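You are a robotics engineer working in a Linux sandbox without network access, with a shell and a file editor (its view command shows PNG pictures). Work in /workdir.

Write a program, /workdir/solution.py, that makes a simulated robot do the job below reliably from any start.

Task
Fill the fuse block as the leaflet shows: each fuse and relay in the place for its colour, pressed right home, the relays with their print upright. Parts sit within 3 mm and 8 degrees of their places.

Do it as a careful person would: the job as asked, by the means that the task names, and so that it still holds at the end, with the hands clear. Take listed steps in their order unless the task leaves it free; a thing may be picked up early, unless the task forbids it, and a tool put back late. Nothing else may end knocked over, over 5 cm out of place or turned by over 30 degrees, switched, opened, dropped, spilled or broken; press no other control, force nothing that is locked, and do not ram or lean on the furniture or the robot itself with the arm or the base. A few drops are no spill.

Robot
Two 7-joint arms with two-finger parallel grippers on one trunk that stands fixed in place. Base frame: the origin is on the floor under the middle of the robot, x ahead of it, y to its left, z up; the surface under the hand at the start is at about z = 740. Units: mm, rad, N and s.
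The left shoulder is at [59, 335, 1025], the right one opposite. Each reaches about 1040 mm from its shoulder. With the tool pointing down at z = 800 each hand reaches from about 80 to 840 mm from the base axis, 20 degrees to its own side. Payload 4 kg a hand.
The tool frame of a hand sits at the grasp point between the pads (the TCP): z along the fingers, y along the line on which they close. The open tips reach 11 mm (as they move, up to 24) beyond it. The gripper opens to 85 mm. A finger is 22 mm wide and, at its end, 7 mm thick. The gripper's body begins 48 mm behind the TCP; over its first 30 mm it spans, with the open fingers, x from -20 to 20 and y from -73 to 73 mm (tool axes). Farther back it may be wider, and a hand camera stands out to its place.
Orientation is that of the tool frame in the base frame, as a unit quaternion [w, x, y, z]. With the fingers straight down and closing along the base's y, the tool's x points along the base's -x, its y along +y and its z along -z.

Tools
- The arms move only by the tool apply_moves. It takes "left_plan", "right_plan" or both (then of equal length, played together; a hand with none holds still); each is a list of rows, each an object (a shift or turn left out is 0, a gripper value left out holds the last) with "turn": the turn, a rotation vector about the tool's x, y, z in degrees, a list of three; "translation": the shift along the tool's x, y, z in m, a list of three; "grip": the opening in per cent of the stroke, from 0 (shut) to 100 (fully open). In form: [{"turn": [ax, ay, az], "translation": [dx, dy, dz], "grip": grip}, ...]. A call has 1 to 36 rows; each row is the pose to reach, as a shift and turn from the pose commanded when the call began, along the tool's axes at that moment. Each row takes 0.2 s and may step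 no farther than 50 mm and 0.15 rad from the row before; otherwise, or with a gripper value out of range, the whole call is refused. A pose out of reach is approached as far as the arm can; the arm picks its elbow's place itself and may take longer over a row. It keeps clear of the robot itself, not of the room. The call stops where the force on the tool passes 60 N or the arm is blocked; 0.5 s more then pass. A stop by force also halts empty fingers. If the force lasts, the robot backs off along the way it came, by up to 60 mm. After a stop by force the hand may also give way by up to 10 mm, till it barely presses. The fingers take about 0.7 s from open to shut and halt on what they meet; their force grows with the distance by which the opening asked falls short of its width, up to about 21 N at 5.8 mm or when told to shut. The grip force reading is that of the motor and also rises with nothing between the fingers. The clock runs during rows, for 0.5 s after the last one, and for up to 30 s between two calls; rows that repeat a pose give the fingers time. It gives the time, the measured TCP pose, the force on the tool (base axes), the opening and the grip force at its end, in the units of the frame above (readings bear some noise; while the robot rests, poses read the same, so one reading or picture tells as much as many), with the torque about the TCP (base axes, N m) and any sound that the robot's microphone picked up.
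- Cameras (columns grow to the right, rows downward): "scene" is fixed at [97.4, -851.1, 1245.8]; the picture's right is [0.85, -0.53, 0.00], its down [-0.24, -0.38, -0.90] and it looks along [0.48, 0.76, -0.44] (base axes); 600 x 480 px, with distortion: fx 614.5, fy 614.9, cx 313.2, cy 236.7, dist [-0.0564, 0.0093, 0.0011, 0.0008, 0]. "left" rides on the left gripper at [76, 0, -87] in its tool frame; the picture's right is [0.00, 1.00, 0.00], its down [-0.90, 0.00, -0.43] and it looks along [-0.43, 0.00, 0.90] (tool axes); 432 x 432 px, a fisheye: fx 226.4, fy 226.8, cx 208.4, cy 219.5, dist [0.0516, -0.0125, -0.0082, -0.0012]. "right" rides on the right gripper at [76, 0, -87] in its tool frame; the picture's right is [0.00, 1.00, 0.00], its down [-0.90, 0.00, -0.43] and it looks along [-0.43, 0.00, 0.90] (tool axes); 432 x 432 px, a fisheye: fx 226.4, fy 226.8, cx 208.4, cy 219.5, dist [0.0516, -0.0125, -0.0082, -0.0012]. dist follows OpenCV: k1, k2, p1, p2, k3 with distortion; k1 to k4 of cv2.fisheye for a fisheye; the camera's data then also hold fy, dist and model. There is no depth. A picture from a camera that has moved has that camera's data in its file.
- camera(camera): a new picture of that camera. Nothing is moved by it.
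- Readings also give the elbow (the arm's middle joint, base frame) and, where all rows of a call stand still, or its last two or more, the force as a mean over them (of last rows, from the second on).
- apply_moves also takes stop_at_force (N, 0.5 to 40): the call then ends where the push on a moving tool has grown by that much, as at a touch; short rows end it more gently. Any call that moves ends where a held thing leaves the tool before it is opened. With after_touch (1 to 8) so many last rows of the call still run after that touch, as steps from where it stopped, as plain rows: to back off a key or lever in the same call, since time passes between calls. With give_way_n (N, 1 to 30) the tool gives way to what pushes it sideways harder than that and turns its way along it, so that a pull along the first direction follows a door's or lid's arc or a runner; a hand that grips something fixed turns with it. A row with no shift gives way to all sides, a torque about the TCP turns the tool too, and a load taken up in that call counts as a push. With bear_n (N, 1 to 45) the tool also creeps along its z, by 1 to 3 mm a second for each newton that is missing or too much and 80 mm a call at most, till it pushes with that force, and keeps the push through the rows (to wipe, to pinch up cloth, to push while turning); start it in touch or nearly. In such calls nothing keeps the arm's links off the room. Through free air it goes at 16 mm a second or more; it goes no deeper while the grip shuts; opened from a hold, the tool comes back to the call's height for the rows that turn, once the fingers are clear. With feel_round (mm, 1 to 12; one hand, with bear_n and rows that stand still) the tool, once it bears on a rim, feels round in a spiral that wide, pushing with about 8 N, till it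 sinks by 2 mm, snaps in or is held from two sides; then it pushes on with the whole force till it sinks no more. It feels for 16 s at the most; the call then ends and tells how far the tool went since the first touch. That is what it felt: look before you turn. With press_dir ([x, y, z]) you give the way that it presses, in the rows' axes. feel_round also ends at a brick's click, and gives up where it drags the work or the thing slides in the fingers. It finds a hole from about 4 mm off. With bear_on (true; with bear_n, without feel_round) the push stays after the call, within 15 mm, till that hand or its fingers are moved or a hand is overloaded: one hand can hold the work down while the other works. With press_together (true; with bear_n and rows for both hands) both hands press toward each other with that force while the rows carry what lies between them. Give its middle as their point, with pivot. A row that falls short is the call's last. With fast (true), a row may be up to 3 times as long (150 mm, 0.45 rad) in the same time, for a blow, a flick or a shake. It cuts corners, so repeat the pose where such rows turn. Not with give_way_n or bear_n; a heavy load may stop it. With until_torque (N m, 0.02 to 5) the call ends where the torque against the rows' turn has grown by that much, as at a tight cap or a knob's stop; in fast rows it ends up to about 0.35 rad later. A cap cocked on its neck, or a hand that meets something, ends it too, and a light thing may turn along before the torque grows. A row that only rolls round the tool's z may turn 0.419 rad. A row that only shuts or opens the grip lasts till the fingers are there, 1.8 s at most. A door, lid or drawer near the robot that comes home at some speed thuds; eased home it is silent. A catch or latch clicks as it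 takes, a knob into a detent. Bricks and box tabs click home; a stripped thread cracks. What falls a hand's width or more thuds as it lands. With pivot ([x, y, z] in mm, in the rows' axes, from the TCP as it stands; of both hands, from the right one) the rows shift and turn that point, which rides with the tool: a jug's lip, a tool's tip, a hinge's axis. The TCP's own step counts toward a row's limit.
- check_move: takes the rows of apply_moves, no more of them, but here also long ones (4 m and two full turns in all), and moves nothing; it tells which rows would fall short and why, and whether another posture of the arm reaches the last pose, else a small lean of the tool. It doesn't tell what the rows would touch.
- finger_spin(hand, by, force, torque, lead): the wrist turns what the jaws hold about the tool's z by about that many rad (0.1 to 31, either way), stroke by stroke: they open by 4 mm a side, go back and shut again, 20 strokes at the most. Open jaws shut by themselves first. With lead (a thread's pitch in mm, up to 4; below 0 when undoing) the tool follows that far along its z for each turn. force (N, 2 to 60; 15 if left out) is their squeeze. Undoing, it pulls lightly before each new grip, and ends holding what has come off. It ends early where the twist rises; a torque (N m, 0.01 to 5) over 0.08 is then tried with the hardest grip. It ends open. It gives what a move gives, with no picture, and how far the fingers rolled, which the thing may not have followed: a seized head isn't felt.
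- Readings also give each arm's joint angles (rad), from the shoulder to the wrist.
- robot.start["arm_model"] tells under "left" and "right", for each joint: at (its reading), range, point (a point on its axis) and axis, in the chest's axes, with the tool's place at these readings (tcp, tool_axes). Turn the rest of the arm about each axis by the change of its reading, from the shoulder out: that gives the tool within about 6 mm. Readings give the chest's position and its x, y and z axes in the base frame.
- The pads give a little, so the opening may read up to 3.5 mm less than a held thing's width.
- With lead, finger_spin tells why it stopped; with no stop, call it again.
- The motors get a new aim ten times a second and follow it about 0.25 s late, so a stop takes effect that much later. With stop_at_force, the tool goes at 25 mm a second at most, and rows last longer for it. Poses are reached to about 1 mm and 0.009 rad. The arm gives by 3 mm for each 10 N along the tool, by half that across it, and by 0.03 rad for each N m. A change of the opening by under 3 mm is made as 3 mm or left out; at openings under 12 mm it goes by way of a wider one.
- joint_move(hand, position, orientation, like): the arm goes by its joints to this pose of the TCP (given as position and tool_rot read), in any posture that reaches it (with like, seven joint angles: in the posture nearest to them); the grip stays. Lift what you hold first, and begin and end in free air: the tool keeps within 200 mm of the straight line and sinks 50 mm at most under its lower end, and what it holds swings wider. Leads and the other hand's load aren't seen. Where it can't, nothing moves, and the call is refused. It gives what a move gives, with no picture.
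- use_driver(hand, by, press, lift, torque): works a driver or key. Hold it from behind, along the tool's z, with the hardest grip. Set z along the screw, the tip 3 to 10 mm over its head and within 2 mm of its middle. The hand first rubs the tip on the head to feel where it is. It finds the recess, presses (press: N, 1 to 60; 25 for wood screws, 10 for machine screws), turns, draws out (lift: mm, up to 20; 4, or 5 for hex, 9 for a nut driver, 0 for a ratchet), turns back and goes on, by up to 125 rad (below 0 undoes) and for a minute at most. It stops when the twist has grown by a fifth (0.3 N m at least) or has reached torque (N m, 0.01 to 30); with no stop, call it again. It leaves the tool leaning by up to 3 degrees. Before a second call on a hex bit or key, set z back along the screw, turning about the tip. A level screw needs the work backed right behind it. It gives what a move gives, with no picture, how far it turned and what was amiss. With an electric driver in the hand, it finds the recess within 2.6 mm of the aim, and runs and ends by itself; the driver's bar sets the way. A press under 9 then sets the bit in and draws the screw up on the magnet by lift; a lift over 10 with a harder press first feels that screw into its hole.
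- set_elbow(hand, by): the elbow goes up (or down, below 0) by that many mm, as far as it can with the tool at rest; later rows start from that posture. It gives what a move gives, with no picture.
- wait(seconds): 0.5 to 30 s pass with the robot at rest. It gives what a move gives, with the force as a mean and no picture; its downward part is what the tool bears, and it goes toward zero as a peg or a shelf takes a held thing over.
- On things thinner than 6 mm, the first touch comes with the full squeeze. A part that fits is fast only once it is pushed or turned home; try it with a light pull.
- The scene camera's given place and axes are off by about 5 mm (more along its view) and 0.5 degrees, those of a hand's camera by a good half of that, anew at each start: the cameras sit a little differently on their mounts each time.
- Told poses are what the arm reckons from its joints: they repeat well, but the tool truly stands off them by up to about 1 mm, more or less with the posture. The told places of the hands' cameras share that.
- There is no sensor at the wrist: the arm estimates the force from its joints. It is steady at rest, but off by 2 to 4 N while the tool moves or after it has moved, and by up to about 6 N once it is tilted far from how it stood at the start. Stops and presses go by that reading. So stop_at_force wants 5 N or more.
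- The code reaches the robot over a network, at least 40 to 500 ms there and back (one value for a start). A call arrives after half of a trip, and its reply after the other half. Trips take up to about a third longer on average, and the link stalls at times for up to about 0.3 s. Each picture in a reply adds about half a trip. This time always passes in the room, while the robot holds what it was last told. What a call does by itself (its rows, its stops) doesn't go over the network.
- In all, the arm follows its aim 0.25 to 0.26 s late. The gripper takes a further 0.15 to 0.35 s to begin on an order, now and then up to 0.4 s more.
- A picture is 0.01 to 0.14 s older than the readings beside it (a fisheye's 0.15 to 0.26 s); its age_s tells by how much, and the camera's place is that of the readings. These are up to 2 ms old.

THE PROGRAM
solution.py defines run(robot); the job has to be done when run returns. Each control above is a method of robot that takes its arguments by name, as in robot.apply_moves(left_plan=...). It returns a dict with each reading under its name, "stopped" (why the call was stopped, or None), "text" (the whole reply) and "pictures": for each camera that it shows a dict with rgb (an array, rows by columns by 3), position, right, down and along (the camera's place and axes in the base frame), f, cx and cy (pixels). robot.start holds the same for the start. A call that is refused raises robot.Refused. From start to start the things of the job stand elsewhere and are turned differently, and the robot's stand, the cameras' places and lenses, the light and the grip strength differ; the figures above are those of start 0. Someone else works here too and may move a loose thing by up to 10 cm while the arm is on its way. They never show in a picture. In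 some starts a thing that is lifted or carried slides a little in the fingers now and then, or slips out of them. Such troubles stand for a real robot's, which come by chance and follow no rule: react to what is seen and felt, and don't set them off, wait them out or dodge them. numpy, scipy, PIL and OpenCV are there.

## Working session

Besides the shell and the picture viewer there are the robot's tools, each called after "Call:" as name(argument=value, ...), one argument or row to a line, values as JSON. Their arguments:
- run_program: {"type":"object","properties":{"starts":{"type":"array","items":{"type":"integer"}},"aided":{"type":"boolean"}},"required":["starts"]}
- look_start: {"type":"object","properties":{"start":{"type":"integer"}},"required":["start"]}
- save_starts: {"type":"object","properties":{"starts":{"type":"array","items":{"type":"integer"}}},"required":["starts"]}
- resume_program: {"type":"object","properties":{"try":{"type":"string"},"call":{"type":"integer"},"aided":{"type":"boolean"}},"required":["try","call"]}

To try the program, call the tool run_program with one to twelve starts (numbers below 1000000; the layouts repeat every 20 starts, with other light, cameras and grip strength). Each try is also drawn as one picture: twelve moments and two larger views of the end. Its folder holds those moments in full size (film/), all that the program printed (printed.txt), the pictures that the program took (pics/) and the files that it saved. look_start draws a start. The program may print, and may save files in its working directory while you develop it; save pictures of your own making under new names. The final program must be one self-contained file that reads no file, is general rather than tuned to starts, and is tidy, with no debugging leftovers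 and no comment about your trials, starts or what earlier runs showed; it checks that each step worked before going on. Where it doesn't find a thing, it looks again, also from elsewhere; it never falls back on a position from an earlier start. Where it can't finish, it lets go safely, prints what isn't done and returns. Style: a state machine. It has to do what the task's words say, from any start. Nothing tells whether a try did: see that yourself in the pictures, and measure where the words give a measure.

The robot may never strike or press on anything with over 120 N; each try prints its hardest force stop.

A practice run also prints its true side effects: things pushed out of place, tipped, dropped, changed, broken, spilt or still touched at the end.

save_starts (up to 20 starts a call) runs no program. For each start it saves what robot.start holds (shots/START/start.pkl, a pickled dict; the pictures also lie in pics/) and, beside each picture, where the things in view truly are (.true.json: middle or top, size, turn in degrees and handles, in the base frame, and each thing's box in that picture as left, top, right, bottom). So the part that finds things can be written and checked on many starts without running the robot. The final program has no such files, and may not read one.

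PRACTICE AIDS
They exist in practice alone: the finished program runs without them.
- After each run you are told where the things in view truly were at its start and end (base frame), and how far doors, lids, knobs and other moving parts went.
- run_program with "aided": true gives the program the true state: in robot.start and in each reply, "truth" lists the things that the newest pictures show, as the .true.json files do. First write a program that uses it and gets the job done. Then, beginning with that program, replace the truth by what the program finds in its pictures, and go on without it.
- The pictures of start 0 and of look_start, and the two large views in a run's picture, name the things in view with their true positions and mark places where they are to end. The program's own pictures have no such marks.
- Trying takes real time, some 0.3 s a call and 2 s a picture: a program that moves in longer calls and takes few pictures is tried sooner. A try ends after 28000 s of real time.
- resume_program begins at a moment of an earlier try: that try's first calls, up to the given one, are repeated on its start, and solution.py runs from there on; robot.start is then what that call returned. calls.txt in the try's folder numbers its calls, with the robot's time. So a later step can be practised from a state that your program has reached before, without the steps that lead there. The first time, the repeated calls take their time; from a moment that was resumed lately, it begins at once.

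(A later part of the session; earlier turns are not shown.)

```bash
cd /workdir && cat src/p5_plan.py
```

```text
# ------------------------------------------------------------------ grasps

SHEET_BOX = ((0, 310), (-214, 214), (-60, 4))
# What a grasp leads to, and what that costs: a part held by its head goes into its socket, one held by its sides is
# passed to the other hand, and any other is shifted to a free place first.
USES = {"insert": 0.0, "pass": 1.0, "shift": 6.0, "drag": 12.0}
HEAD_DEPTH = 4.2
LONGEST_DRAG = 96.0


class Grasp(NamedTuple):
    cost: float
    use: str
    hand: str
    tool: Pose
    opening: float
    toward: Pose | None = None


def clearance(points, solids):
    """Least distance of each set of points from the solids, each given as a pose and a box."""
    least = np.full(points.shape[:-2], 50.0)
    low, high = points.reshape(-1, *points.shape[-2:]).min(0), points.reshape(-1, *points.shape[-2:]).max(0)
    for pose, box in solids:
        near = box_distance(pose.local((low + high) / 2), box) < 50 + np.linalg.norm(high - low, axis=1) / 2
        if near.any():
            least = np.minimum(least, box_distance(pose.local(points[..., near, :]), box).min(-1))
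    return least


def solids_of(parts):
    return [(part.pose, box) for part in parts for box in (part.model.body, part.model.pin_box)]


def ways_to_hold(part):
    """The tool's orientations for taking a part from above, with the part's axes that it closes and comes along."""
    along = int(np.argmax(np.abs(part.pose.rot[2])))
    down = -part.pose.rot[:, along] * np.sign(part.pose.rot[2, along])
    closing = {0: [1], 1: [0], 2: [1] if part.kind == "fuse" else [0, 1]}[along]
    for across, sign in itertools.product(closing, (1, -1)):
        ahead = np.cross(sign * part.pose.rot[:, across], down)
        aligned = np.array([ahead, np.cross(down, ahead), down]).T
        yield downward(heading(ahead)) if -down[2] > math.cos(math.radians(8)) else aligned, across, along


def fit_fingers(part, rot, across, along, solids, table):
    """Cost, pose and opening of the best grasp with this orientation that has room; None if none has."""
    width, half_height = part.size[across], part.size[along] / 2
    deepest = min(HEAD_DEPTH, half_height - 1.2)
    toward_pins = round(part.pins @ rot[:, 0])
    best = None
    for gap in (12, 7):
        options = np.array([(ahead, aside, depth) for ahead in np.arange(-6, 7, 3.0) * (0.5 + 0.5 * abs(toward_pins)) + 3 * toward_pins
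                            for aside in (0, gap / 2 - 3, 3 - gap / 2) for depth in deepest - np.array([0, 1.5, 3])
                            if depth + half_height > 5])
        places = part.pose.pos + (options - (0, 0, tip_reach(width))) @ rot.T
        room = clearance(places[:, None] + hand_points(width + gap) @ rot.T, solids)
        lowest = places[:, 2] + (hand_points(width) @ rot.T)[:, 2].min() - table
        costs = (0.35 * (5 - room).clip(0) + 0.1 * (12 - gap) + 0.5 * (deepest - options[:, 2])
                 + 0.08 * np.abs(options[:, 0] - 6 * toward_pins) + 0.1 * np.abs(options[:, 1]))
        costs[(room < 1.2) | (lowest < 0.8)] = math.inf
        if costs.min() < (best[0] if best else math.inf):
            best = (float(costs.min()), Pose(places[costs.argmin()], rot), width + gap)
    return best


def plan_grasps(part, arms, inserting, solids, table):
    """The grasps of a part that have room and are in reach; inserting names the hands that reach its socket."""
    for rot, across, along in ways_to_hold(part):
        fitted = fit_fingers(part, rot, across, along, solids, table)
        for hand, arm in arms.items() if fitted else ():
            cost, tool, opening = fitted
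            stretch = arm.chain.stretch(tool.shifted(UP * 45))
            use = "shift"
            if part.pins @ rot[:, 2] > 0.9 and hand in inserting:
                use = "insert"
            elif part.pins @ rot[:, 0] > 0.9 and OTHER[hand] in inserting and (across == 0 or part.kind == "relay"):
                use = "pass"
            if arm.reaches(tool.shifted(UP * 45)):
                awkward = stretch / 2000 + 0.05 * max(0, stretch - EASY_STRETCH) + abs(heading(rot[:, 0])) / 900
                yield Grasp(USES[use] + cost + awkward, use, hand, tool, opening)


def viewpoint_beside(above, opening, arm, solids):
    """A pose for a second view of a part, from which the hand comes freely to the pose above the part."""
    points = above(hand_points(opening))
    for turn in (180, 135, -135, 90, -90):
        shift = UP * 8 + 55 * level(heading(above.rot[:, 0]) + turn)
        rooms = clearance(points + np.linspace(0, 1, 6)[:, None, None] * shift, solids)
        if rooms.min() > min(10, rooms[0] - 1) and arm.chain.stretch(above.shifted(shift)) < FULL_STRETCH:
            return above.shifted(shift)
    return above.shifted(UP * 40)


def fingers_on_top(part, solids):
    """The tool's pose with the shut fingers on top of a part; it leans where it has no room upright."""
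    top = part.pose.pos + UP * (part.size @ np.abs(part.pose.rot[2]) / 2)
    leans = [np.zeros(3)] + [0.35 * level(way) for way in range(0, 360, 45)]
    tools, costs = [], []
    for lean, turn in itertools.product(leans, range(0, 360, 90)):
        rot = from_rotvec(lean) @ downward(heading(part.pins) + turn)
        points = hand_points(0) @ rot.T
        contact = points[points[:, 2] < points[:, 2].min() + 1].mean(0)
        for off in [np.zeros(3)] + [4 * level(way) for way in range(0, 360, 90)]:
            tools.append(Pose(top + off - contact, rot))
            costs.append(3 * lean.any() + 0.8 * off.any() + abs(heading(rot[:, 0])) / 400)
    rooms = clearance(np.array([tool(hand_points(0)) for tool in tools]), solids)
    return tools[np.argmin(costs - np.minimum(rooms, 5) + 10 * (rooms < 1))]


def has_room(part, solids):
    """Whether the part could be taken with room to spare, and with its pins toward the camera if it lies."""
    return any(clearance(Pose(part.pose.pos - rot[:, 2] * tip_reach(30), rot)(hand_points(part.size[across] + 12)), solids) > 6
               for rot, across, _ in ways_to_hold(part) if part.pins @ rot[:, 0] > -0.5)


def plan_drag(part, arms, fixed, loose, allowed):
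    """How to slide a part under the shut fingers to a place where it can be grasped; None if there is no way.

    It may brush past fixed things, and at a cost push other loose parts along.
    """
    shape = part.pose(np.vstack([surface_points(box, 4.0) for box in (part.model.body, part.model.pin_box)]))
    tool = fingers_on_top(part, fixed + loose)
    hand = min(arms, key=lambda hand: arms[hand].chain.stretch(tool))
    guide = heading(min(fixed, key=lambda solid: clearance(shape, [solid]))[0].rot[:, 0])
    drags = []
    for way in (level(guide + turn) for turn in range(0, 360, 30)):
        shifts = np.arange(0, 177, 8)[:, None] * way
        brush, push = (np.minimum(clearance(shape + shifts[:, None], some), 0) for some in (fixed, loose))
        blocked = (brush < brush[0] - 1.5) | (clearance(tool(hand_points(0)) + shifts[:, None], fixed) < 0.5)
        for index in range(2, int(np.argmax([*blocked, True]))):
            moved, end = Part(part.colour, part.pose.shifted(shifts[index])), tool.shifted(shifts[index])
            if not allowed(moved.pose.pos) or arms[hand].chain.stretch(end.shifted(UP * 45)) > FULL_STRETCH:
                break
            if brush[index] == 0 and has_room(moved, fixed + loose):
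                cost = USES["drag"] + index / 10 - brush[:index].min() + 3 * (push[:index].min() < push[0] - 1)
                drags.append(Grasp(cost, "drag", hand, tool, 0.0, tool.shifted(way * min(8 * index, LONGEST_DRAG))))
                break
    return min(drags, key=lambda drag: drag.cost, default=None)
```

```bash
cd /workdir && sed -n 1,420p src/p6_job.py
```

```text
# ------------------------------------------------------------------ the job

# Places in the block's frame.
MEETING = np.array([-115.0, 0.0, 28.0])
WORK_AREA = ((-236, 230), (-490, 610))
TABLE_AREA = ((-238, 290), (-496, 660))
MEETING_SLOPE = 30.0
SEAT_HEIGHT = {"fuse": 10.2, "relay": 12.6}
PIN_LENGTH = 12.5
PUSH = 25.0
# Where the pins are set down beside their slots' reckoned place, at one attempt after another.
AIMS = [(0, 0, 0), (0, 0, 0), (3.5, 0, 0), (-3.5, 0, 0), (0, 3.5, 0), (0, -3.5, 0)]
MOST_SETBACKS = 14
MOST_SURVEYS = 3
MOST_STEPS = 700


class Job:
    """The state machine. Each state is a method that does one step, checks it and returns the next state."""

    def __init__(self, robot):
        readings = dict(robot.start)
        self.arms = {hand: Arm(robot, hand, readings) for hand in HANDS}
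        self.block = self.sheet = self.block_views = None
        self.blocks, self.tints = {}, {}
        self.offsets = {hand: np.zeros(3) for hand in HANDS}
        self.todo, self.filled = [], {}
        self.parts, self.stands, self.doubted = [], [], []
        self.socket = self.part = self.grasp = None
        self.holder = self.held = self.last_place = None
        self.setbacks = self.misses = self.surveys = 0
        self.pressed = False

    def run(self):
        state = self.find_block
        for _ in range(MOST_STEPS):
            try:
                state = state()
            except Trouble as trouble:
                print(f"{state.__name__}: {trouble}")
                self.setbacks += 1
                state = self.recover
            if not state or self.setbacks > MOST_SETBACKS:
                break
        self.finish()

    # ---- what is known

    @property
    def table(self):
        return self.block.pos[2] - BLOCK_HEIGHT

    def over_block(self, x, y, z, camera_heading=0):
        return self.block * Pose([x, y, z], downward(camera_heading))

    def seat(self, socket, hand=None):
        """Pose of a part that is home in this socket, as that hand reckons it."""
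        kind, middle = SOCKETS[socket]
        return self.blocks.get(hand, self.block) * Pose(middle + UP * SEAT_HEIGHT[kind], PINS_DOWN)

    def inserting(self, socket):
        """The hands that reach this socket with ease, or else the nearer one."""
        tool = Pose(self.seat(socket).pos + UP * 45, downward(0))
        stretch = {hand: arm.chain.stretch(tool) for hand, arm in self.arms.items()}
        return [hand for hand in HANDS if stretch[hand] <= max(EASY_STRETCH + 8, min(stretch.values()))]

    def fixed_solids(self):
        seated = [Part(colour, self.seat(socket)) for socket, colour in self.filled.items()]
        return ([(self.block, box) for box in BLOCK_BOXES] + [(self.sheet, SHEET_BOX)]
                + [(pose, model.body) for model, pose in self.stands] + solids_of(seated))

    def loose_solids(self, but=None):
        return solids_of(part for part in self.parts if part is not but)

    def best_grasp(self, part):
        """The cheapest way to get this part on its way to the socket in work; None if there is none."""
        fixed, loose = self.fixed_solids(), self.loose_solids(but=part)
        grasps = plan_grasps(part, self.arms, self.inserting(self.socket), fixed + loose, self.table)
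        return min(grasps, key=lambda grasp: grasp.cost, default=None) or plan_drag(
            part, self.arms, fixed, loose, lambda place: box_distance(self.block.local(place)[:2], WORK_AREA) < -35)

    def meeting_rots(self, taker):
        """The tool's orientations at the meeting place: of the hand that holds the head, and of the other."""
        ahead = self.block.rot[:, 0]
        along = self.block.rot @ about("x", SIDE[taker] * MEETING_SLOPE) @ (0, -SIDE[taker], 0)
        down = SIDE[taker] * np.cross(ahead, along)
        return np.array([ahead, np.cross(along, ahead), along]).T, np.array([along, np.cross(down, along), down]).T

    def tick_off(self):
        """Count the socket in work as filled and return the next state."""
        self.todo.remove((self.socket, self.part.colour))
        self.filled[self.socket] = self.part.colour
        self.setbacks = self.misses = self.surveys = 0
        self.pressed = False
        return self.choose

    # ---- looking

    def view_from(self, arm, pose, opening=STROKE):
        arm.go(arm.chain.within_reach(pose, FULL_STRETCH), opening)
        return arm.look()

    def sight(self, view):
        return Sight(view, self.tints[view.hand], self.block)

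    def sights_of_held(self, *views):
        """Sights of the held part, leaving out what the holder's nearer finger hides from the other camera."""
        arm = self.holder
        if arm.opening < 4:
            raise Trouble("the part has slipped out of the fingers")
        for view in views:
            if view.hand != arm.hand:
                nearer = np.sign(arm.pose.local(view.camera.pos)[1])
                view.cover(arm.pose, [box for box in finger_boxes(arm.opening) if nearer * sum(box[1]) > 0])
        return [self.sight(view) for view in views]

    def look_over(self, hand, x_range, y_range):
        """Sights that cover a part of the table, given in the block's frame. They vary with each new attempt."""
        def spread(low, high):
            return np.linspace(low, high, math.ceil(abs(high - low) / 140) + 1)

        arm, sights = self.working(hand), []
        height = 100 - 15 * ((self.surveys + self.setbacks // 2) % 2)
        for index, y in enumerate(spread(*np.add(y_range, (60, -60))[::SIDE[hand]])):
            beside_leaflet = abs(y - self.block.local(self.sheet.pos)[1]) > 320
            xs = spread(*np.clip(np.add(x_range, (35, -170)), -200, 120 if beside_leaflet else 60))
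            sights += [self.sight(self.view_from(arm, self.over_block(x, y, height))) for x in xs[::(-1) ** index]]
        return sights

    def take_stock(self, sights, ranges, with_stands):
        """Replace what is known of a part of the table by what these sights show."""
        area = plane_grid(self.block * Pose([0, 0, -BLOCK_HEIGHT]), *ranges, 2.0)
        if with_stands:
            self.stands = find_stands(sights, area)
        wanted = box_distance(self.sheet.local(area), SHEET_BOX) > 0
        for socket in self.filled:
            wanted &= box_distance(self.seat(socket).local(area) * (1, 1, 0), PARTS[SOCKETS[socket][0]].body) > 4
        counts = collections.Counter(colour for _, colour in self.todo)
        found = [part for part in find_parts(sights, area, wanted, counts, self.table, self.doubted)
                 if all(np.linalg.norm(part.pose.pos - self.seat(socket).pos) > 8 for socket in self.filled)]
        elsewhere = [part for part in self.parts if box_distance(self.block.local(part.pose.pos)[:2], ranges) > -10]
        self.parts = best_parts(found + elsewhere, counts)

    # ---- handling

    def park(self, hand):
        arm = self.arms[hand]
        spot = self.over_block(-130, 410 * SIDE[hand], 110)
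        if self.block.local(arm.aim.pos)[1] * SIDE[hand] < 380 or arm.headroom(arm.aim) < 30:
            arm.go(Pose(spot.pos, arm.aim.rot) if arm.aim.rot[2, 2] < -0.8 else spot)

    def working(self, hand):
        """This hand's arm, once the other one is out of its way."""
        self.park(OTHER[hand])
        return self.arms[hand]

    def take(self, arm, pose):
        """Shut the fingers on the part, which is at this pose, and check that they hold it. Return its pose in the tool."""
        held = arm.pose.inverse() * pose
        across = int(np.argmax(np.abs(held.rot[1])))
        if abs(arm.grip(0) - self.part.size[across]) > 3.5:
            self.doubted.append(pose.pos)
            raise Trouble(f"the fingers shut to {arm.opening} mm on the {self.part}")
        square = turned_onto(held.rot[:, across], [0, np.sign(held.rot[1, across]), 0])
        return Pose(held.pos * (1, 0, 1), square @ held.rot)

    def hold(self, arm, held):
        """Note that this arm holds the part, at this pose in its tool's frame."""
        self.holder, self.held = arm, held
        arm.load = held(self.part.model.outline)

    def let_go(self):
        arm, self.holder = self.holder, None
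        arm.load = None
        arm.grip(arm.opening + 9)

    def push_home(self):
        """Press on the part in the socket in work with the shut fingers; tell whether it is felt right home."""
        arm = self.working(self.inserting(self.socket)[0])
        top = self.seat(self.socket, arm.hand).pos + UP * self.part.size[2] / 2
        tool = Pose(top + UP * tip_reach(0), self.block.rot @ downward(0))
        self.last_place = top
        arm.go(tool.shifted(UP * 25), opening=0)
        if arm.touch(tool.shifted(-UP * 4), 6) and arm.pose.pos[2] < tool.pos[2] + 8:
            arm.bear(PUSH + 7)
        proud = arm.pose.pos[2] - tool.pos[2]
        arm.rise(60)
        note("pressed", proud)
        return abs(proud) < 2.4

    # ---- states

    def find_block(self):
        """Find the block in the pictures, then feel the height of its top."""
        arm = self.arms["right"]
        block = find_block([each.look() for each in self.arms.values()], NOMINAL_TABLE)
        for x, y in ((430, -100), (430, 40), (430, -300), (320, -100)):
            if block:
                break
            block = find_block([self.view_from(arm, Pose([x, y, NOMINAL_TABLE + 220], downward(0)))], NOMINAL_TABLE)
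        if not block:
            raise Trouble("the block wasn't found")
        self.block = block
        for each in self.arms.values():
            each.front, each.middle = block.pos[0] + 45, block.pos[1]
        views = [self.view_from(self.working("right"), self.over_block(-60, -30, 140 - 20 * (self.setbacks % 3)))]
        rough = find_block(views, NOMINAL_TABLE)
        block = rough and fit_block(views, rough, range(len(SOCKETS)), reach=6)
        if not block:
            raise Trouble("the block's sockets weren't found")
        self.block = block
        arm.go(self.over_block(0, -83, 50), opening=0)
        if not arm.touch(self.over_block(0, -83, 5), 6):
            raise Trouble("the block's top wasn't felt")
        self.block = block.at_height(arm.pose.pos[2] - tip_reach(0))
        for each in self.arms.values():
            each.table = self.table
        arm.rise(40)
        return self.calibrate

    def calibrate(self):
        """Measure a hand camera's mounting, and the block's place as that arm reckons it."""
        hand = "left" if self.sheet else "right"
        arm, side = self.working(hand), SIDE[hand]
        poses = [(-60, 60 * side, 70, 0), (-60, -10 * side, 130, 0),
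                 (0, 100 * side, 140, -90 * side), (0, 130 * side, 80, -90 * side), (-10, 30 * side, 75, -90 * side)]
        views = [self.view_from(arm, self.over_block(*pose).shifted([-12 * (self.setbacks % 3), 0, 0])) for pose in poses]
        block = self.block
        for reach in (12, 3):
            fitted = fit_block(views, block, range(len(SOCKETS)), arm.mount_error, reach)
            if not fitted:
                raise Trouble(f"the {hand} camera shows too few sockets")
            block, arm.mount_error = fitted
            for view in views:
                view.correct(arm.mount_error)
        self.block = self.blocks[hand] = block
        self.tints[hand] = table_tint(views, block)
        self.block_views = views
        return self.survey if self.sheet else self.read_leaflet

    def read_leaflet(self):
        """Read which colour goes into which socket, and in what order."""
        arm, views = self.arms["right"], list(self.block_views)
        sheet = find_leaflet(views, self.block)
        middle = self.block.local(sheet.pos)[1] if sheet else 0.0
        for x, ys in ((90, (60, -70, -200)), (70, (-260, -130, 0, 130))):
            tilted = about("y", -35) @ downward(90)
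            views += [self.view_from(arm, self.block * Pose([x, middle + y, 150], tilted)) for y in ys]
            sheet = find_leaflet(views[2:], self.block)
            todo = sheet and read_leaflet(views[5:], sheet)
            if todo:
                self.sheet, self.todo = sheet, todo
                print("to fill:", ", ".join(f"{socket} {colour}" for socket, colour in todo))
                return self.calibrate
        raise Trouble("the leaflet couldn't be read")

    def survey(self):
        """Look over the whole table for the stands and the loose parts."""
        x_range, (low, high) = ranges = TABLE_AREA if self.surveys > 1 else WORK_AREA
        sights = self.look_over("left", x_range, (30, high - 60)) + self.look_over("right", x_range, (low, 20))
        self.take_stock(sights, ranges, with_stands=True)
        return self.choose

    def search(self):
        """Look around the place where the part in work was last seen or held."""
        middle = self.block.local(self.last_place)
        ranges = [np.clip(middle[axis] + np.array([-140, 140]), *TABLE_AREA[axis]) for axis in (0, 1)]
        hand = min(HANDS, key=lambda hand: self.arms[hand].chain.stretch(Pose(self.last_place, downward(0))))
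        self.take_stock(self.look_over(hand, *ranges), ranges, with_stands=False)
        return self.choose

    def choose(self):
        """Take the leaflet's next step: its socket that is harder to reach, and the handiest part for that."""
        if not self.todo:
            return self.check_all
        colour = self.todo[0][1]
        sockets = [socket for socket, wanted in self.todo if wanted == colour]
        parts = [part for part in self.parts if part.colour == colour]
        for socket, part in itertools.product(sockets, parts):
            in_slots = part.pins[2] < -0.9 and np.linalg.norm(part.pose.pos - self.seat(socket).pos - 2 * UP) < 6
            if in_slots and not self.pressed:
                self.socket, self.part = socket, part
                self.parts.remove(part)
                return self.press
        self.socket = min(sockets, key=lambda socket: len(self.inserting(socket)))
        options = [(grasp, part) for part in parts if (grasp := self.best_grasp(part))]
        if options:
            self.grasp, self.part = min(options, key=lambda option: option[0].cost + (option[1].score < SURE_SCORE))
            return self.approach
        print(f"no {colour} {kind_of(colour)} is known that can be taken")
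        if self.surveys:
            self.doubted = []
        self.surveys += 1
        return self.survey if self.surveys <= MOST_SURVEYS else None

    def approach(self):
        """Look at the part from close by, to see that it is still there and exactly how it lies."""
        grasp = self.grasp
        self.last_place = self.part.pose.pos
        arm = self.working(grasp.hand)
        above = grasp.tool.shifted(UP * 50)
        first = viewpoint_beside(above, grasp.opening, arm, self.fixed_solids() + self.loose_solids(but=self.part))
        sights = [self.sight(self.view_from(arm, first, grasp.opening))]
        arm.move(above)
        sights.append(self.sight(arm.look()))
        part = confirm_part(self.part, sights, self.table)
        if not part:
            self.doubted.append(self.last_place)
            raise Trouble(f"the {self.part} isn't where it was")
        self.parts[self.parts.index(self.part)] = part
        self.part, self.grasp = part, self.best_grasp(part)
        if not self.grasp:
            raise Trouble(f"there is no room to take the {part}")
        if self.grasp.hand != grasp.hand or np.linalg.norm(self.grasp.tool.pos - grasp.tool.pos) > 25:
            return self.approach
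        start = self.grasp.tool.shifted(-40 * self.grasp.tool.rot[:, 2])
        (arm.move if turn_between(arm.aim, start) < 20 else arm.go)(start, opening=self.grasp.opening)
        return self.drag if self.grasp.use == "drag" else self.pick

    def pick(self):
        """Go down over the part, grip it and lift it."""
        grasp, arm = self.grasp, self.arms[self.grasp.hand]
        if arm.touch(grasp.tool) and np.linalg.norm(arm.pose.pos - grasp.tool.pos) > 2.5:
            raise Trouble("the fingers met something on their way down")
        self.hold(arm, self.take(arm, self.part.pose))
        self.parts.remove(self.part)
        arm.move(grasp.tool.shifted(-45 * grasp.tool.rot[:, 2]), step=20)
        if grasp.use == "insert":
            return self.show if self.part.kind == "relay" else self.insert
        return self.hand_over if grasp.use == "pass" else self.lay_down

    def drag(self):
        """Slide the part out of a tight place under the shut fingers."""
        drag, arm = self.grasp, self.arms[self.grasp.hand]
        if not arm.touch(drag.tool.shifted(-UP * 6), 6):
            self.doubted.append(self.part.pose.pos)
            raise Trouble(f"the {self.part} wasn't felt")
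        if arm.pose.pos[2] > drag.tool.pos[2] + 4:
            raise Trouble("the fingers met something on their way down")
        shift = drag.toward.pos - drag.tool.pos
        arm.bear(10, arm.aim.shifted(shift))
        arm.rise(55)
        self.part.pose = self.part.pose.shifted(shift)
        return self.choose

    def lay_down(self):
        """Lay the part on a free place in front of the block, where both hands reach it.

        A part that would be left on its edge or on its head is tilted, so that it comes to lie flat.
        """
        arm = self.working(self.holder.hand)
        pins_down = self.held.rot[2, 2]
        upright = pins_down > -0.8 if self.part.kind == "relay" else abs(self.held.rot[2, 1]) > 0.8
        rot = downward(180 * (self.held.rot[0, 2] < -0.8))
        if not upright:
            rot = rot @ (about("x", 30) if self.part.kind == "fuse" else about("y", -55))
        lowest = (np.vstack([self.held(self.part.model.outline), hand_points(round(arm.opening) + 9)]) @ rot[2]).min()
        spots = plane_grid(self.block * Pose([0, 0, -BLOCK_HEIGHT]), (-160, -100), (-160, 160), 10.0).reshape(-1, 3)
        rooms = clearance(spots[:, None] + UP * 4, self.fixed_solids() + self.loose_solids())
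        stretch = np.array([max(each.chain.stretch(Pose(spot + UP * 60, downward(0))) for each in self.arms.values())
                            for spot in spots])
        distance = np.linalg.norm(spots - self.block(MEETING), axis=1)
        spot = spots[np.argmax(rooms - 0.5 * (stretch - 660).clip(0) - 0.05 * distance)]
        tool = Pose(spot - (rot @ self.held.pos) * (1, 1, 0) - UP * lowest, rot)
        arm.go(tool.shifted(UP * 30))
        arm.touch(tool.shifted(UP * 0.5), 6)
        self.part.pose, self.last_place = arm.pose * self.held, spot
        self.let_go()
        arm.rise(50)
        if not upright or abs(pins_down) > 0.3:
            return self.search
        self.parts.append(self.part)
        return self.choose

    def hand_over(self):
        """The other hand takes the part by its head."""
        giver, taker = self.working(self.holder.hand), self.arms[OTHER[self.holder.hand]]
        taker_rot, giver_rot = self.meeting_rots(taker.hand)
        self.last_place = meeting = self.block(MEETING)
        width = self.part.size[1]
        giver.go(Pose(meeting - giver_rot @ self.held.pos, giver_rot))
        taker.go(Pose(meeting - 220 * taker_rot[:, 2], taker_rot))
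        taker.move(Pose(meeting - 75 * taker_rot[:, 2], taker_rot), opening=width + 14)
        self.hold(giver, fit_held(self.part, giver.pose, self.held, self.sights_of_held(taker.look(), giver.look())))
        pose = giver.pose * self.held
        if pose.rot[:, 2] @ taker_rot[:, 2] < math.cos(math.radians(18)):
            return self.lay_down
        rot = turned_onto(taker_rot[:, 2], pose.rot[:, 2]) @ taker_rot
        tool = Pose(pose.pos + rot[:, 2] * (HEAD_DEPTH - tip_reach(width)), rot)
        for aside in (0, 2.5, -2.5):
            goal = tool.shifted(aside * rot[:, 0])
            taker.move(goal.shifted(-26 * rot[:, 2]))
            if not taker.touch(goal, 7) or np.linalg.norm(taker.pose.pos - goal.pos) < 2:
                break
        else:
            raise Trouble("the hands didn't meet")
        held = self.take(taker, pose)
        self.let_go()
        self.hold(taker, held)
        giver.move(giver.aim.shifted(-35 * giver_rot[:, 2]), step=25)
        return self.inspect

    def show(self):
        """Hold the part out under the other hand's camera."""
        holder, viewer = self.working(self.holder.hand), self.arms[OTHER[self.holder.hand]]
        holder_rot, viewer_rot = self.meeting_rots(holder.hand)
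        self.last_place = meeting = self.block(MEETING)
        holder.go(Pose(meeting - holder_rot @ self.held.pos, holder_rot))
        viewer.go(Pose(meeting - 60 * viewer_rot[:, 2] + (0, 130 * SIDE[viewer.hand], 20), viewer_rot))
        viewer.move(Pose(meeting - 60 * viewer_rot[:, 2], viewer_rot), opening=45)
        return self.inspect

    def inspect(self):
        """See how the part sits in the fingers that hold its head, and which way round a relay is."""
        holder, viewer = self.holder, self.arms[OTHER[self.holder.hand]]
        first = viewer.look()
        viewer.move(viewer.aim * Pose([40, 0, 25]))
        sights = self.sights_of_held(first, viewer.look())
```

```bash
cd /workdir && sed -n 420,520p src/p6_job.py; cat rec.py; cat dev.py; cat tr.sh
```

```text
        sights = self.sights_of_held(first, viewer.look())
        held = fit_held(self.part, holder.pose, self.held, sights)
        if self.part.kind == "relay":
            roll = find_roll(self.part, holder.pose * held, sights, 0.06 * (self.misses % 3))
            held = held * Pose(rot=about("z", roll))
        self.hold(holder, held)
        return self.insert if held.rot[2, 2] > math.cos(math.radians(20)) else self.lay_down

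    def insert(self):
        """Feel the pins into their slots and push. The part is let go only once it has gone in."""
        arm = self.working(self.holder.hand)
        if self.part.kind == "fuse" and self.held.rot[0, 0] < 0:
            self.hold(arm, self.held * Pose(rot=about("z", 180)))
        seat = self.seat(self.socket, arm.hand)
        home = seat.shifted(self.offsets[arm.hand]) * self.held.inverse()
        start = home.shifted(UP * (PIN_LENGTH + 4) + AIMS[self.misses % len(AIMS)])
        self.last_place, self.pressed = seat.pos, False
        arm.go(start.shifted(UP * 22))
        arm.move(start, step=15)
        snapped = "snap" in arm.bear(PUSH, feel_round=4).get("heard", "")
        if snapped:
            self.offsets[arm.hand] += 0.5 * (arm.pose.pos - home.pos) * (1, 1, 0)
        elif arm.pose.pos[2] > home.pos[2] + 7:
            print(f"the {self.part} didn't go into its socket")
            self.misses += 1
            self.setbacks += 1
            arm.rise(45)
            return self.show if self.misses % 3 else self.lay_down
        self.let_go()
        arm.rise(55)
        return self.verify if snapped else self.press

    def verify(self):
        """See that the part that has snapped home stands in its socket; in doubt, feel for it."""
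        arm = min(self.arms.values(), key=lambda arm: np.linalg.norm(arm.pose.pos - self.last_place))
        self.part.pose = self.seat(self.socket, arm.hand)
        seated = is_seated(self.part, self.sight(arm.look()), self.blocks[arm.hand], self.socket)
        return self.tick_off() if seated else self.press

    def press(self):
        """Press the part right home."""
        self.pressed = True
        if not self.push_home():
            raise Trouble(f"the {self.part} isn't home")
        return self.tick_off()

    def check_all(self):
        """Look over the filled block once more, and feel for each part that isn't plainly seen in its socket."""
        sights = [self.sight(self.view_from(self.working(hand), self.over_block(-70, y, 75)))
                  for hand, y in (("left", 87), ("left", 10), ("right", -83))]
        for socket, colour in list(self.filled.items()):
            sight = min(sights, key=lambda sight: np.linalg.norm(sight.view.camera.pos - self.seat(socket).pos))
            self.socket, self.part = socket, Part(colour, self.seat(socket, sight.view.hand))
            if not is_seated(self.part, sight, self.blocks[sight.view.hand], socket) and not self.push_home():
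                self.todo.append((socket, self.filled.pop(socket)))
                raise Trouble(f"the {self.part} is no longer home")
        return None

    def recover(self):
        """Free the hands, put down what is held, and look again."""
        if self.holder and self.holder.grip(0) < 4:
            self.last_place = self.holder.pose.at_height(self.table).pos
            self.let_go()
        for arm in sorted(self.arms.values(), key=lambda arm: arm is self.holder):
            if arm.headroom(arm.pose) < 10:
                if arm is not self.holder and arm.squeeze > 10:
                    arm.grip(arm.opening + 9)
                arm.aim = arm.pose
                arm.move(arm.aim * Pose([0, 0, -55]), step=20)
        if len(self.blocks) < 2:
            return self.find_block
        if self.holder:
            return self.lay_down
        if not self.todo:
            return self.check_all
        return self.survey if self.setbacks % 4 == 0 or self.last_place is None else self.search

    def finish(self):
        """Put down what is still held, take the hands clear and tell what isn't done."""
        steps = [self.lay_down] if self.holder else []
        steps += [functools.partial(self.park, hand) for hand in HANDS if self.block]
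        for step in steps:
            try:
                step()
            except Trouble as trouble:
                print(f"finish: {trouble}")
        if not self.sheet:
            print("not done: the block and its leaflet weren't made out, so nothing is filled")
        elif self.todo:
            print("not done:", ", ".join(f"the {colour} {kind_of(colour)} of socket {socket}" for socket, colour in self.todo))
        else:
            print("done: every socket is filled")


def run(robot):
    Job(robot).run()


# ---- development recorder
import pickle, time, traceback, copy
np.set_printoptions(precision=1, suppress=True, linewidth=200)
def _strip(r):
    r = dict(r)
    if 'pictures' in r:
        r['pictures'] = {c: {k: v for k, v in p.items() if k != 'rgb'} for c, p in r['pictures'].items()}
    if 'went since' not in r.get('text', ''): r.pop('text', None)
    return r
NOTES = []
LIMIT = 420
RESUME = None
RELAYS_FIRST = 0
def note(*a):
    NOTES.append(' '.join(str(x) for x in a))
def _plain(x):
    if isinstance(x, Pose): return ('Pose', x.pos, x.rot)
    if isinstance(x, Part): return ('Part', x.colour, _plain(x.pose), x.score)
    if isinstance(x, Model): return ('Stand', STANDS.index(x))
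    if isinstance(x, Arm): return ('Arm', x.hand)
    if isinstance(x, Grasp): return ('Grasp', *[_plain(v) for v in x])
    if isinstance(x, View): return None
    if isinstance(x, (list, tuple)): return ['L' if isinstance(x, list) else 'T'] + [_plain(v) for v in x]
    if isinstance(x, dict): return {k: _plain(v) for k, v in x.items()}
    return x
class Rec:
    def __init__(s, robot):
        s.r = robot; s.Refused = robot.Refused; s.start = robot.start; s.log = [('start', {}, _strip(robot.start))]; s.t = 0; s.n = 0; s.time = 0; s.states = []
    def __getattr__(s, name):
        def call(**kw):
            t = time.time(); s.n += 1
            try:
                r = getattr(s.r, name)(**kw)
            except s.Refused as e:
                s.log.append((name, kw, {'refused': str(e)})); note(f'   [{s.n}] REFUSED', name, e); raise
            s.t += time.time() - t; s.time = r.get('time', s.time)
            s.log.append((name, kw, _strip(r)))
            if name != 'camera':
                h = kw.get('hand') or ('left' if 'left_plan' in kw else 'right')
                odd = [f'{k}={v}' for k, v in r.items() if not k.startswith(('left', 'right', 'chest', 'stop', 'time', 'text', 'truth', 'pictures'))]
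                note(f'   [{s.n}]', name[:5], h[0], len(kw.get(h + '_plan', [])), *[k for k in kw if k in ('bear_n', 'stop_at_force')], 't', r['time'], 'p', r[h + '_position'], 'F', r[h + '_contact_force'], 'op', r[h + '_opening'],
                     'q', [round(x, 2) for x in r[h + '_joint angles']], (r['stopped'] or '')[:130], *odd)
            else:
                note(f'   [{s.n}] camera', kw['camera'])
            return r
        return call
_STATES = 'find_block calibrate read_leaflet survey search choose approach pick drag lay_down hand_over show inspect insert press verify check_all recover finish'.split()
def _wrap(name):
    f = getattr(Job, name)
    @functools.wraps(f)
    def g(self):
        snap = {k: _plain(v) for k, v in vars(self).items() if k not in ('readings', 'arms', 'robot')}
        snap['arms'] = {h: (a.mount_error, _plain(a.aim), a.table, a.front, a.middle) for h, a in self.arms.items()}
        if REC.time > LIMIT and name != 'finish': raise RuntimeError('dev time limit')
        REC.states.append((name, REC.n, snap))
        what = ''
        if self.part: what = f'{self.part.colour} s{self.socket} at {self.part.pose.pos} pins {np.round(self.part.pins*10)} sc {self.part.score:.2f}'
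        if name in ('approach', 'pick', 'drag'): what += f' {self.grasp.use} {self.grasp.hand} cost {self.grasp.cost:.1f} op {self.grasp.opening} h {heading(self.grasp.tool.rot[:,0]):.0f}'
        if self.holder: what += f' held {self.held.pos} {np.round(self.held.rot[:,2]*57)}'
        note(f'{name} t{REC.time} n{REC.n}', what if name not in ('choose',) else '')
        try:
            return f(self)
        except Trouble as e:
            note('TROUBLE', e); raise
    setattr(Job, name, g)
for _n in _STATES:
    if hasattr(Job, _n): _wrap(_n)
_run = run
def _unplain(x, arms):
    if isinstance(x, tuple) and x and isinstance(x[0], str):
        if x[0] == 'Pose': return Pose(x[1], x[2])
        if x[0] == 'Part': return Part(x[1], _unplain(x[2], arms), x[3])
        if x[0] == 'Stand': return STANDS[x[1]]
        if x[0] == 'Arm': return arms[x[1]]
        if x[0] == 'Grasp': return Grasp(*[_unplain(v, arms) for v in x[1:]])
    if isinstance(x, list) and x and isinstance(x[0], str) and x[0] in 'LT':
        y = [_unplain(v, arms) for v in x[1:]]; return y if x[0] == 'L' else tuple(y)
    if isinstance(x, dict): return {k: _unplain(v, arms) for k, v in x.items()}
    return x
def resumed(rec):
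    folder, n = RESUME
    log = pickle.load(open(f'/workdir/runs/{folder}/log.pkl', 'rb')); states = pickle.load(open(f'/workdir/runs/{folder}/states.pkl', 'rb'))
    R = dict(log[0][2])
    for name, kw, r in log[1:n + 1]:
        if name != 'camera': R.update(r)
    rec.start = R; rec.log = log[:n + 1]; rec.n = n; rec.time = R['time']; rec.states = [x for x in states if x[1] < n]
    name, _, snap = [x for x in states if x[1] == n][0]
    j = Job(rec)
    for k, v in snap.items():
        if k != 'arms' and hasattr(j, k): setattr(j, k, _unplain(v, j.arms))
    for h, (m, aim, t, fr, mid) in snap['arms'].items():
        a = j.arms[h]; a.mount_error, a.aim, a.table, a.front, a.middle = m, _unplain(aim, None), t, fr, mid
    for p in j.parts:
        if j.part and p.colour == j.part.colour and np.allclose(p.pose.pos, j.part.pose.pos): j.part = p
    return j, name
if RELAYS_FIRST:
    _read = read_leaflet
    def read_leaflet(*a):
        todo = _read(*a)
        return todo and todo[-4:] + todo[:-4]
def run(robot):
    global REC
    REC = rec = Rec(robot); t = time.time(); c = time.process_time()
    try:
        if RESUME:
            job, name = resumed(rec)
            if 'experiment' in globals(): experiment(job)
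            else:
                job.find_block = getattr(job, name); job.run()
        else:
            _run(rec)
    except Exception as e:
        if 'dev time' not in str(e): print(traceback.format_exc()[-900:]); note(traceback.format_exc())
    finally:
        pickle.dump(rec.log, open('log.pkl', 'wb')); pickle.dump(rec.states, open('states.pkl', 'wb')); open('notes.txt', 'w').write('\n'.join(NOTES))
        pickle.dump(RESUME, open('resume.pkl', 'wb'))
        print('calls', rec.n, 'sim', rec.time, 'real', round(time.time() - t), 'cpu', round(time.process_time() - c))
import pickle,glob,sys,time,os
import numpy as np, cv2
np.set_printoptions(precision=2,suppress=True,linewidth=200)
def note(*a): pass
exec(''.join(open(f).read() for f in sorted(glob.glob('/workdir/src/p*.py'))))
from mont import mont
from geo import save
from truth import things
def start(s):
    d=pickle.load(open(f'/workdir/shots/{s}/start.pkl','rb'))
    arms={h:Arm(None,h,d) for h in HANDS}
    return d,arms,{h:View(d['pictures'][h],arms[h]) for h in HANDS}
from PIL import Image
def runlog(folder):
    log=pickle.load(open(f'{folder}/log.pkl','rb'))
    files=sorted(f for f in glob.glob(f'{folder}/pics/*.png') if not os.path.basename(f).startswith('000_'))
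    files.sort(key=lambda f:int(os.path.basename(f).split('_')[0]))
    k=0
    for c in log[0][2]['pictures']:
        log[0][2]['pictures'][c]['rgb']=np.array(Image.open(f'{folder}/pics/000_{c}.png').convert('RGB'))
    for name,kw,r in log[1:]:
        if name=='camera':
            r['pictures'][kw['camera']]['rgb']=np.array(Image.open(files[k]).convert('RGB')); k+=1
    return log
def runviews(folder):
    log=runlog(folder); R=dict(log[0][2]); arms={h:Arm(None,h,R) for h in HANDS}; V=[]
    for n,(name,kw,r) in enumerate(log):
        if name=='camera' and kw['camera']!='scene':
            v=View(r['pictures'][kw['camera']],arms[kw['camera']]); v.truth=r.get('truth'); v.call=n; V.append(v)
        else: R.update(r)
    return V
def folder(s): return f'/workdir/runs/{"010" if s<10 else "011"}_start{s}'
def survey(s):
    V=runviews(folder(s)); c=pickle.load(open('/workdir/calib.pkl','rb'))[s]
    for v in V: v.correct(c[v.hand][2])
    return V,{h:Pose(c[h][0],c[h][1]) for h in HANDS}
def gam(im,g=.7): return (255*(np.clip(im,0,255)/255.)**g).astype('uint8')
COL=dict(table=(210,180,140),wood=(139,69,19),yellow=(220,190,0),green=(0,150,0),orange=(255,120,0),red=(255,0,0),blue=(0,0,255),grey=(0,0,0),white=(0,200,200))
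def scatter(D,xr,yr,tick,size=520):
    im=np.full((size,size,3),255,'uint8')
    fx=lambda x:int((x-xr[0])/(xr[1]-xr[0])*size); fy=lambda y:int(size-(y-yr[0])/(yr[1]-yr[0])*size)
    for t in np.arange(-40,40)*tick:
        cv2.line(im,(fx(t),0),(fx(t),size),(220,)*3); cv2.line(im,(0,fy(t)),(size,fy(t)),(220,)*3)
        cv2.putText(im,f'{t:.1f}',(fx(t),size-3),0,.35,(0,0,0)); cv2.putText(im,f'{t:.1f}',(0,fy(t)),0,.35,(0,0,0))
    for k,(x,y) in D.items():
        for a,b in zip(x,y): cv2.circle(im,(fx(a),fy(b)),1,COL.get(k,(255,0,255)),-1)
    return im
def unplain(x,arms=None):
    if isinstance(x,tuple) and x and isinstance(x[0],str):
        if x[0]=='Pose': return Pose(x[1],x[2])
        if x[0]=='Part': return Part(x[1],unplain(x[2]),x[3])
        if x[0]=='Stand': return STANDS[x[1]]
        if x[0]=='Arm': return arms[x[1]] if arms else x[1]
        if x[0]=='Grasp': return Grasp(*[unplain(v) for v in x[1:]])
    if isinstance(x,list) and x and isinstance(x[0],str) and x[0] in 'LT':
        y=[unplain(v,arms) for v in x[1:]]; return y if x[0]=='L' else tuple(y)
    if isinstance(x,dict): return {k:unplain(v,arms) for k,v in x.items()}
    return x
class Run:
    """a recorded try: views by call number, job state at any call"""
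    def __init__(s,f):
        s.f=f if '/' in f else '/workdir/runs/'+f
        s.log=pickle.load(open(s.f+'/log.pkl','rb')); s.states=pickle.load(open(s.f+'/states.pkl','rb'))
        files=[x for x in glob.glob(f'{s.f}/pics/*.png') if not os.path.basename(x).startswith('000_')]
        files.sort(key=lambda x:int(os.path.basename(x).split('_')[0]))
        s.files=dict(zip([n for n,l in enumerate(s.log) if l[0]=='camera'],files))
    def readings(s,n):
        R=dict(s.log[0][2])
        for name,kw,r in s.log[1:n+1]:
            if name!='camera': R.update(r)
        return R
    def state(s,n): return [x for x in s.states if x[1]<n][-1]
    def job(s,n):
        class Rb: pass
        r=Rb(); r.start=s.readings(n); j=Job(r); snap=s.state(n)[2]
        for k,v in snap.items():
            if k!='arms': setattr(j,k,unplain(v,j.arms))
        for h,(m,aim,t,fr,*mid) in snap['arms'].items(): a=j.arms[h]; a.mount_error,a.table,a.front,a.middle=m,t,fr,(mid or [0])[0]
        if j.part is not None:
            for i,p in enumerate(j.parts):
                if p.colour==j.part.colour and np.allclose(p.pose.pos,j.part.pose.pos): j.part=p
        return j
    def view(s,n,j=None):
        j=j or s.job(n); name,kw,r=s.log[n]; c=kw['camera']
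        p=dict(r['pictures'][c],rgb=np.array(Image.open(s.files[n]).convert('RGB')))
        a=Arm(None,c,s.readings(n)); a.mount_error=j.arms[c].mount_error
        v=View(p,a); v.truth=r.get('truth'); v.call=n; return v
def zoom(v,point,r=45,k=4,parts=(),mask=False):
    c=np.round(v.project(point)).astype(int); rgb=v.rgb.copy()
    if mask: rgb[...,2][v.clear==0]=np.minimum(rgb[...,2][v.clear==0].astype(int)+60,255)
    im=cv2.resize(gam(cv2.getRectSubPix(rgb,(2*r+1,2*r+1),tuple(map(float,c))),.6),None,fx=k,fy=k,interpolation=cv2.INTER_CUBIC)
    for (model,pose),col in zip(parts,((255,0,255),(0,255,255),(0,255,0))):
        vis=~model.hidden(model.points,pose.local(v.camera.pos)[None])[0]
        for p in v.project(pose(model.points[vis])): cv2.circle(im,tuple(np.round(((p-(c-r)+.5)*k-.5)).astype(int)),1,col,-1)
    return im
#!/bin/bash
# tr.sh folder pattern before after
grep -n -B${3:-8} -A${4:-3} -E "$2" /workdir/runs/$1/notes.txt | sed 's/the commanded pose is now the measured one//; s/apply //; s/stopped in row/row/; s/the force on the tool changed by as much as was asked/TOUCH/; s/the commanded pose now lie.*//' | cut -c1-${5:-230}
```

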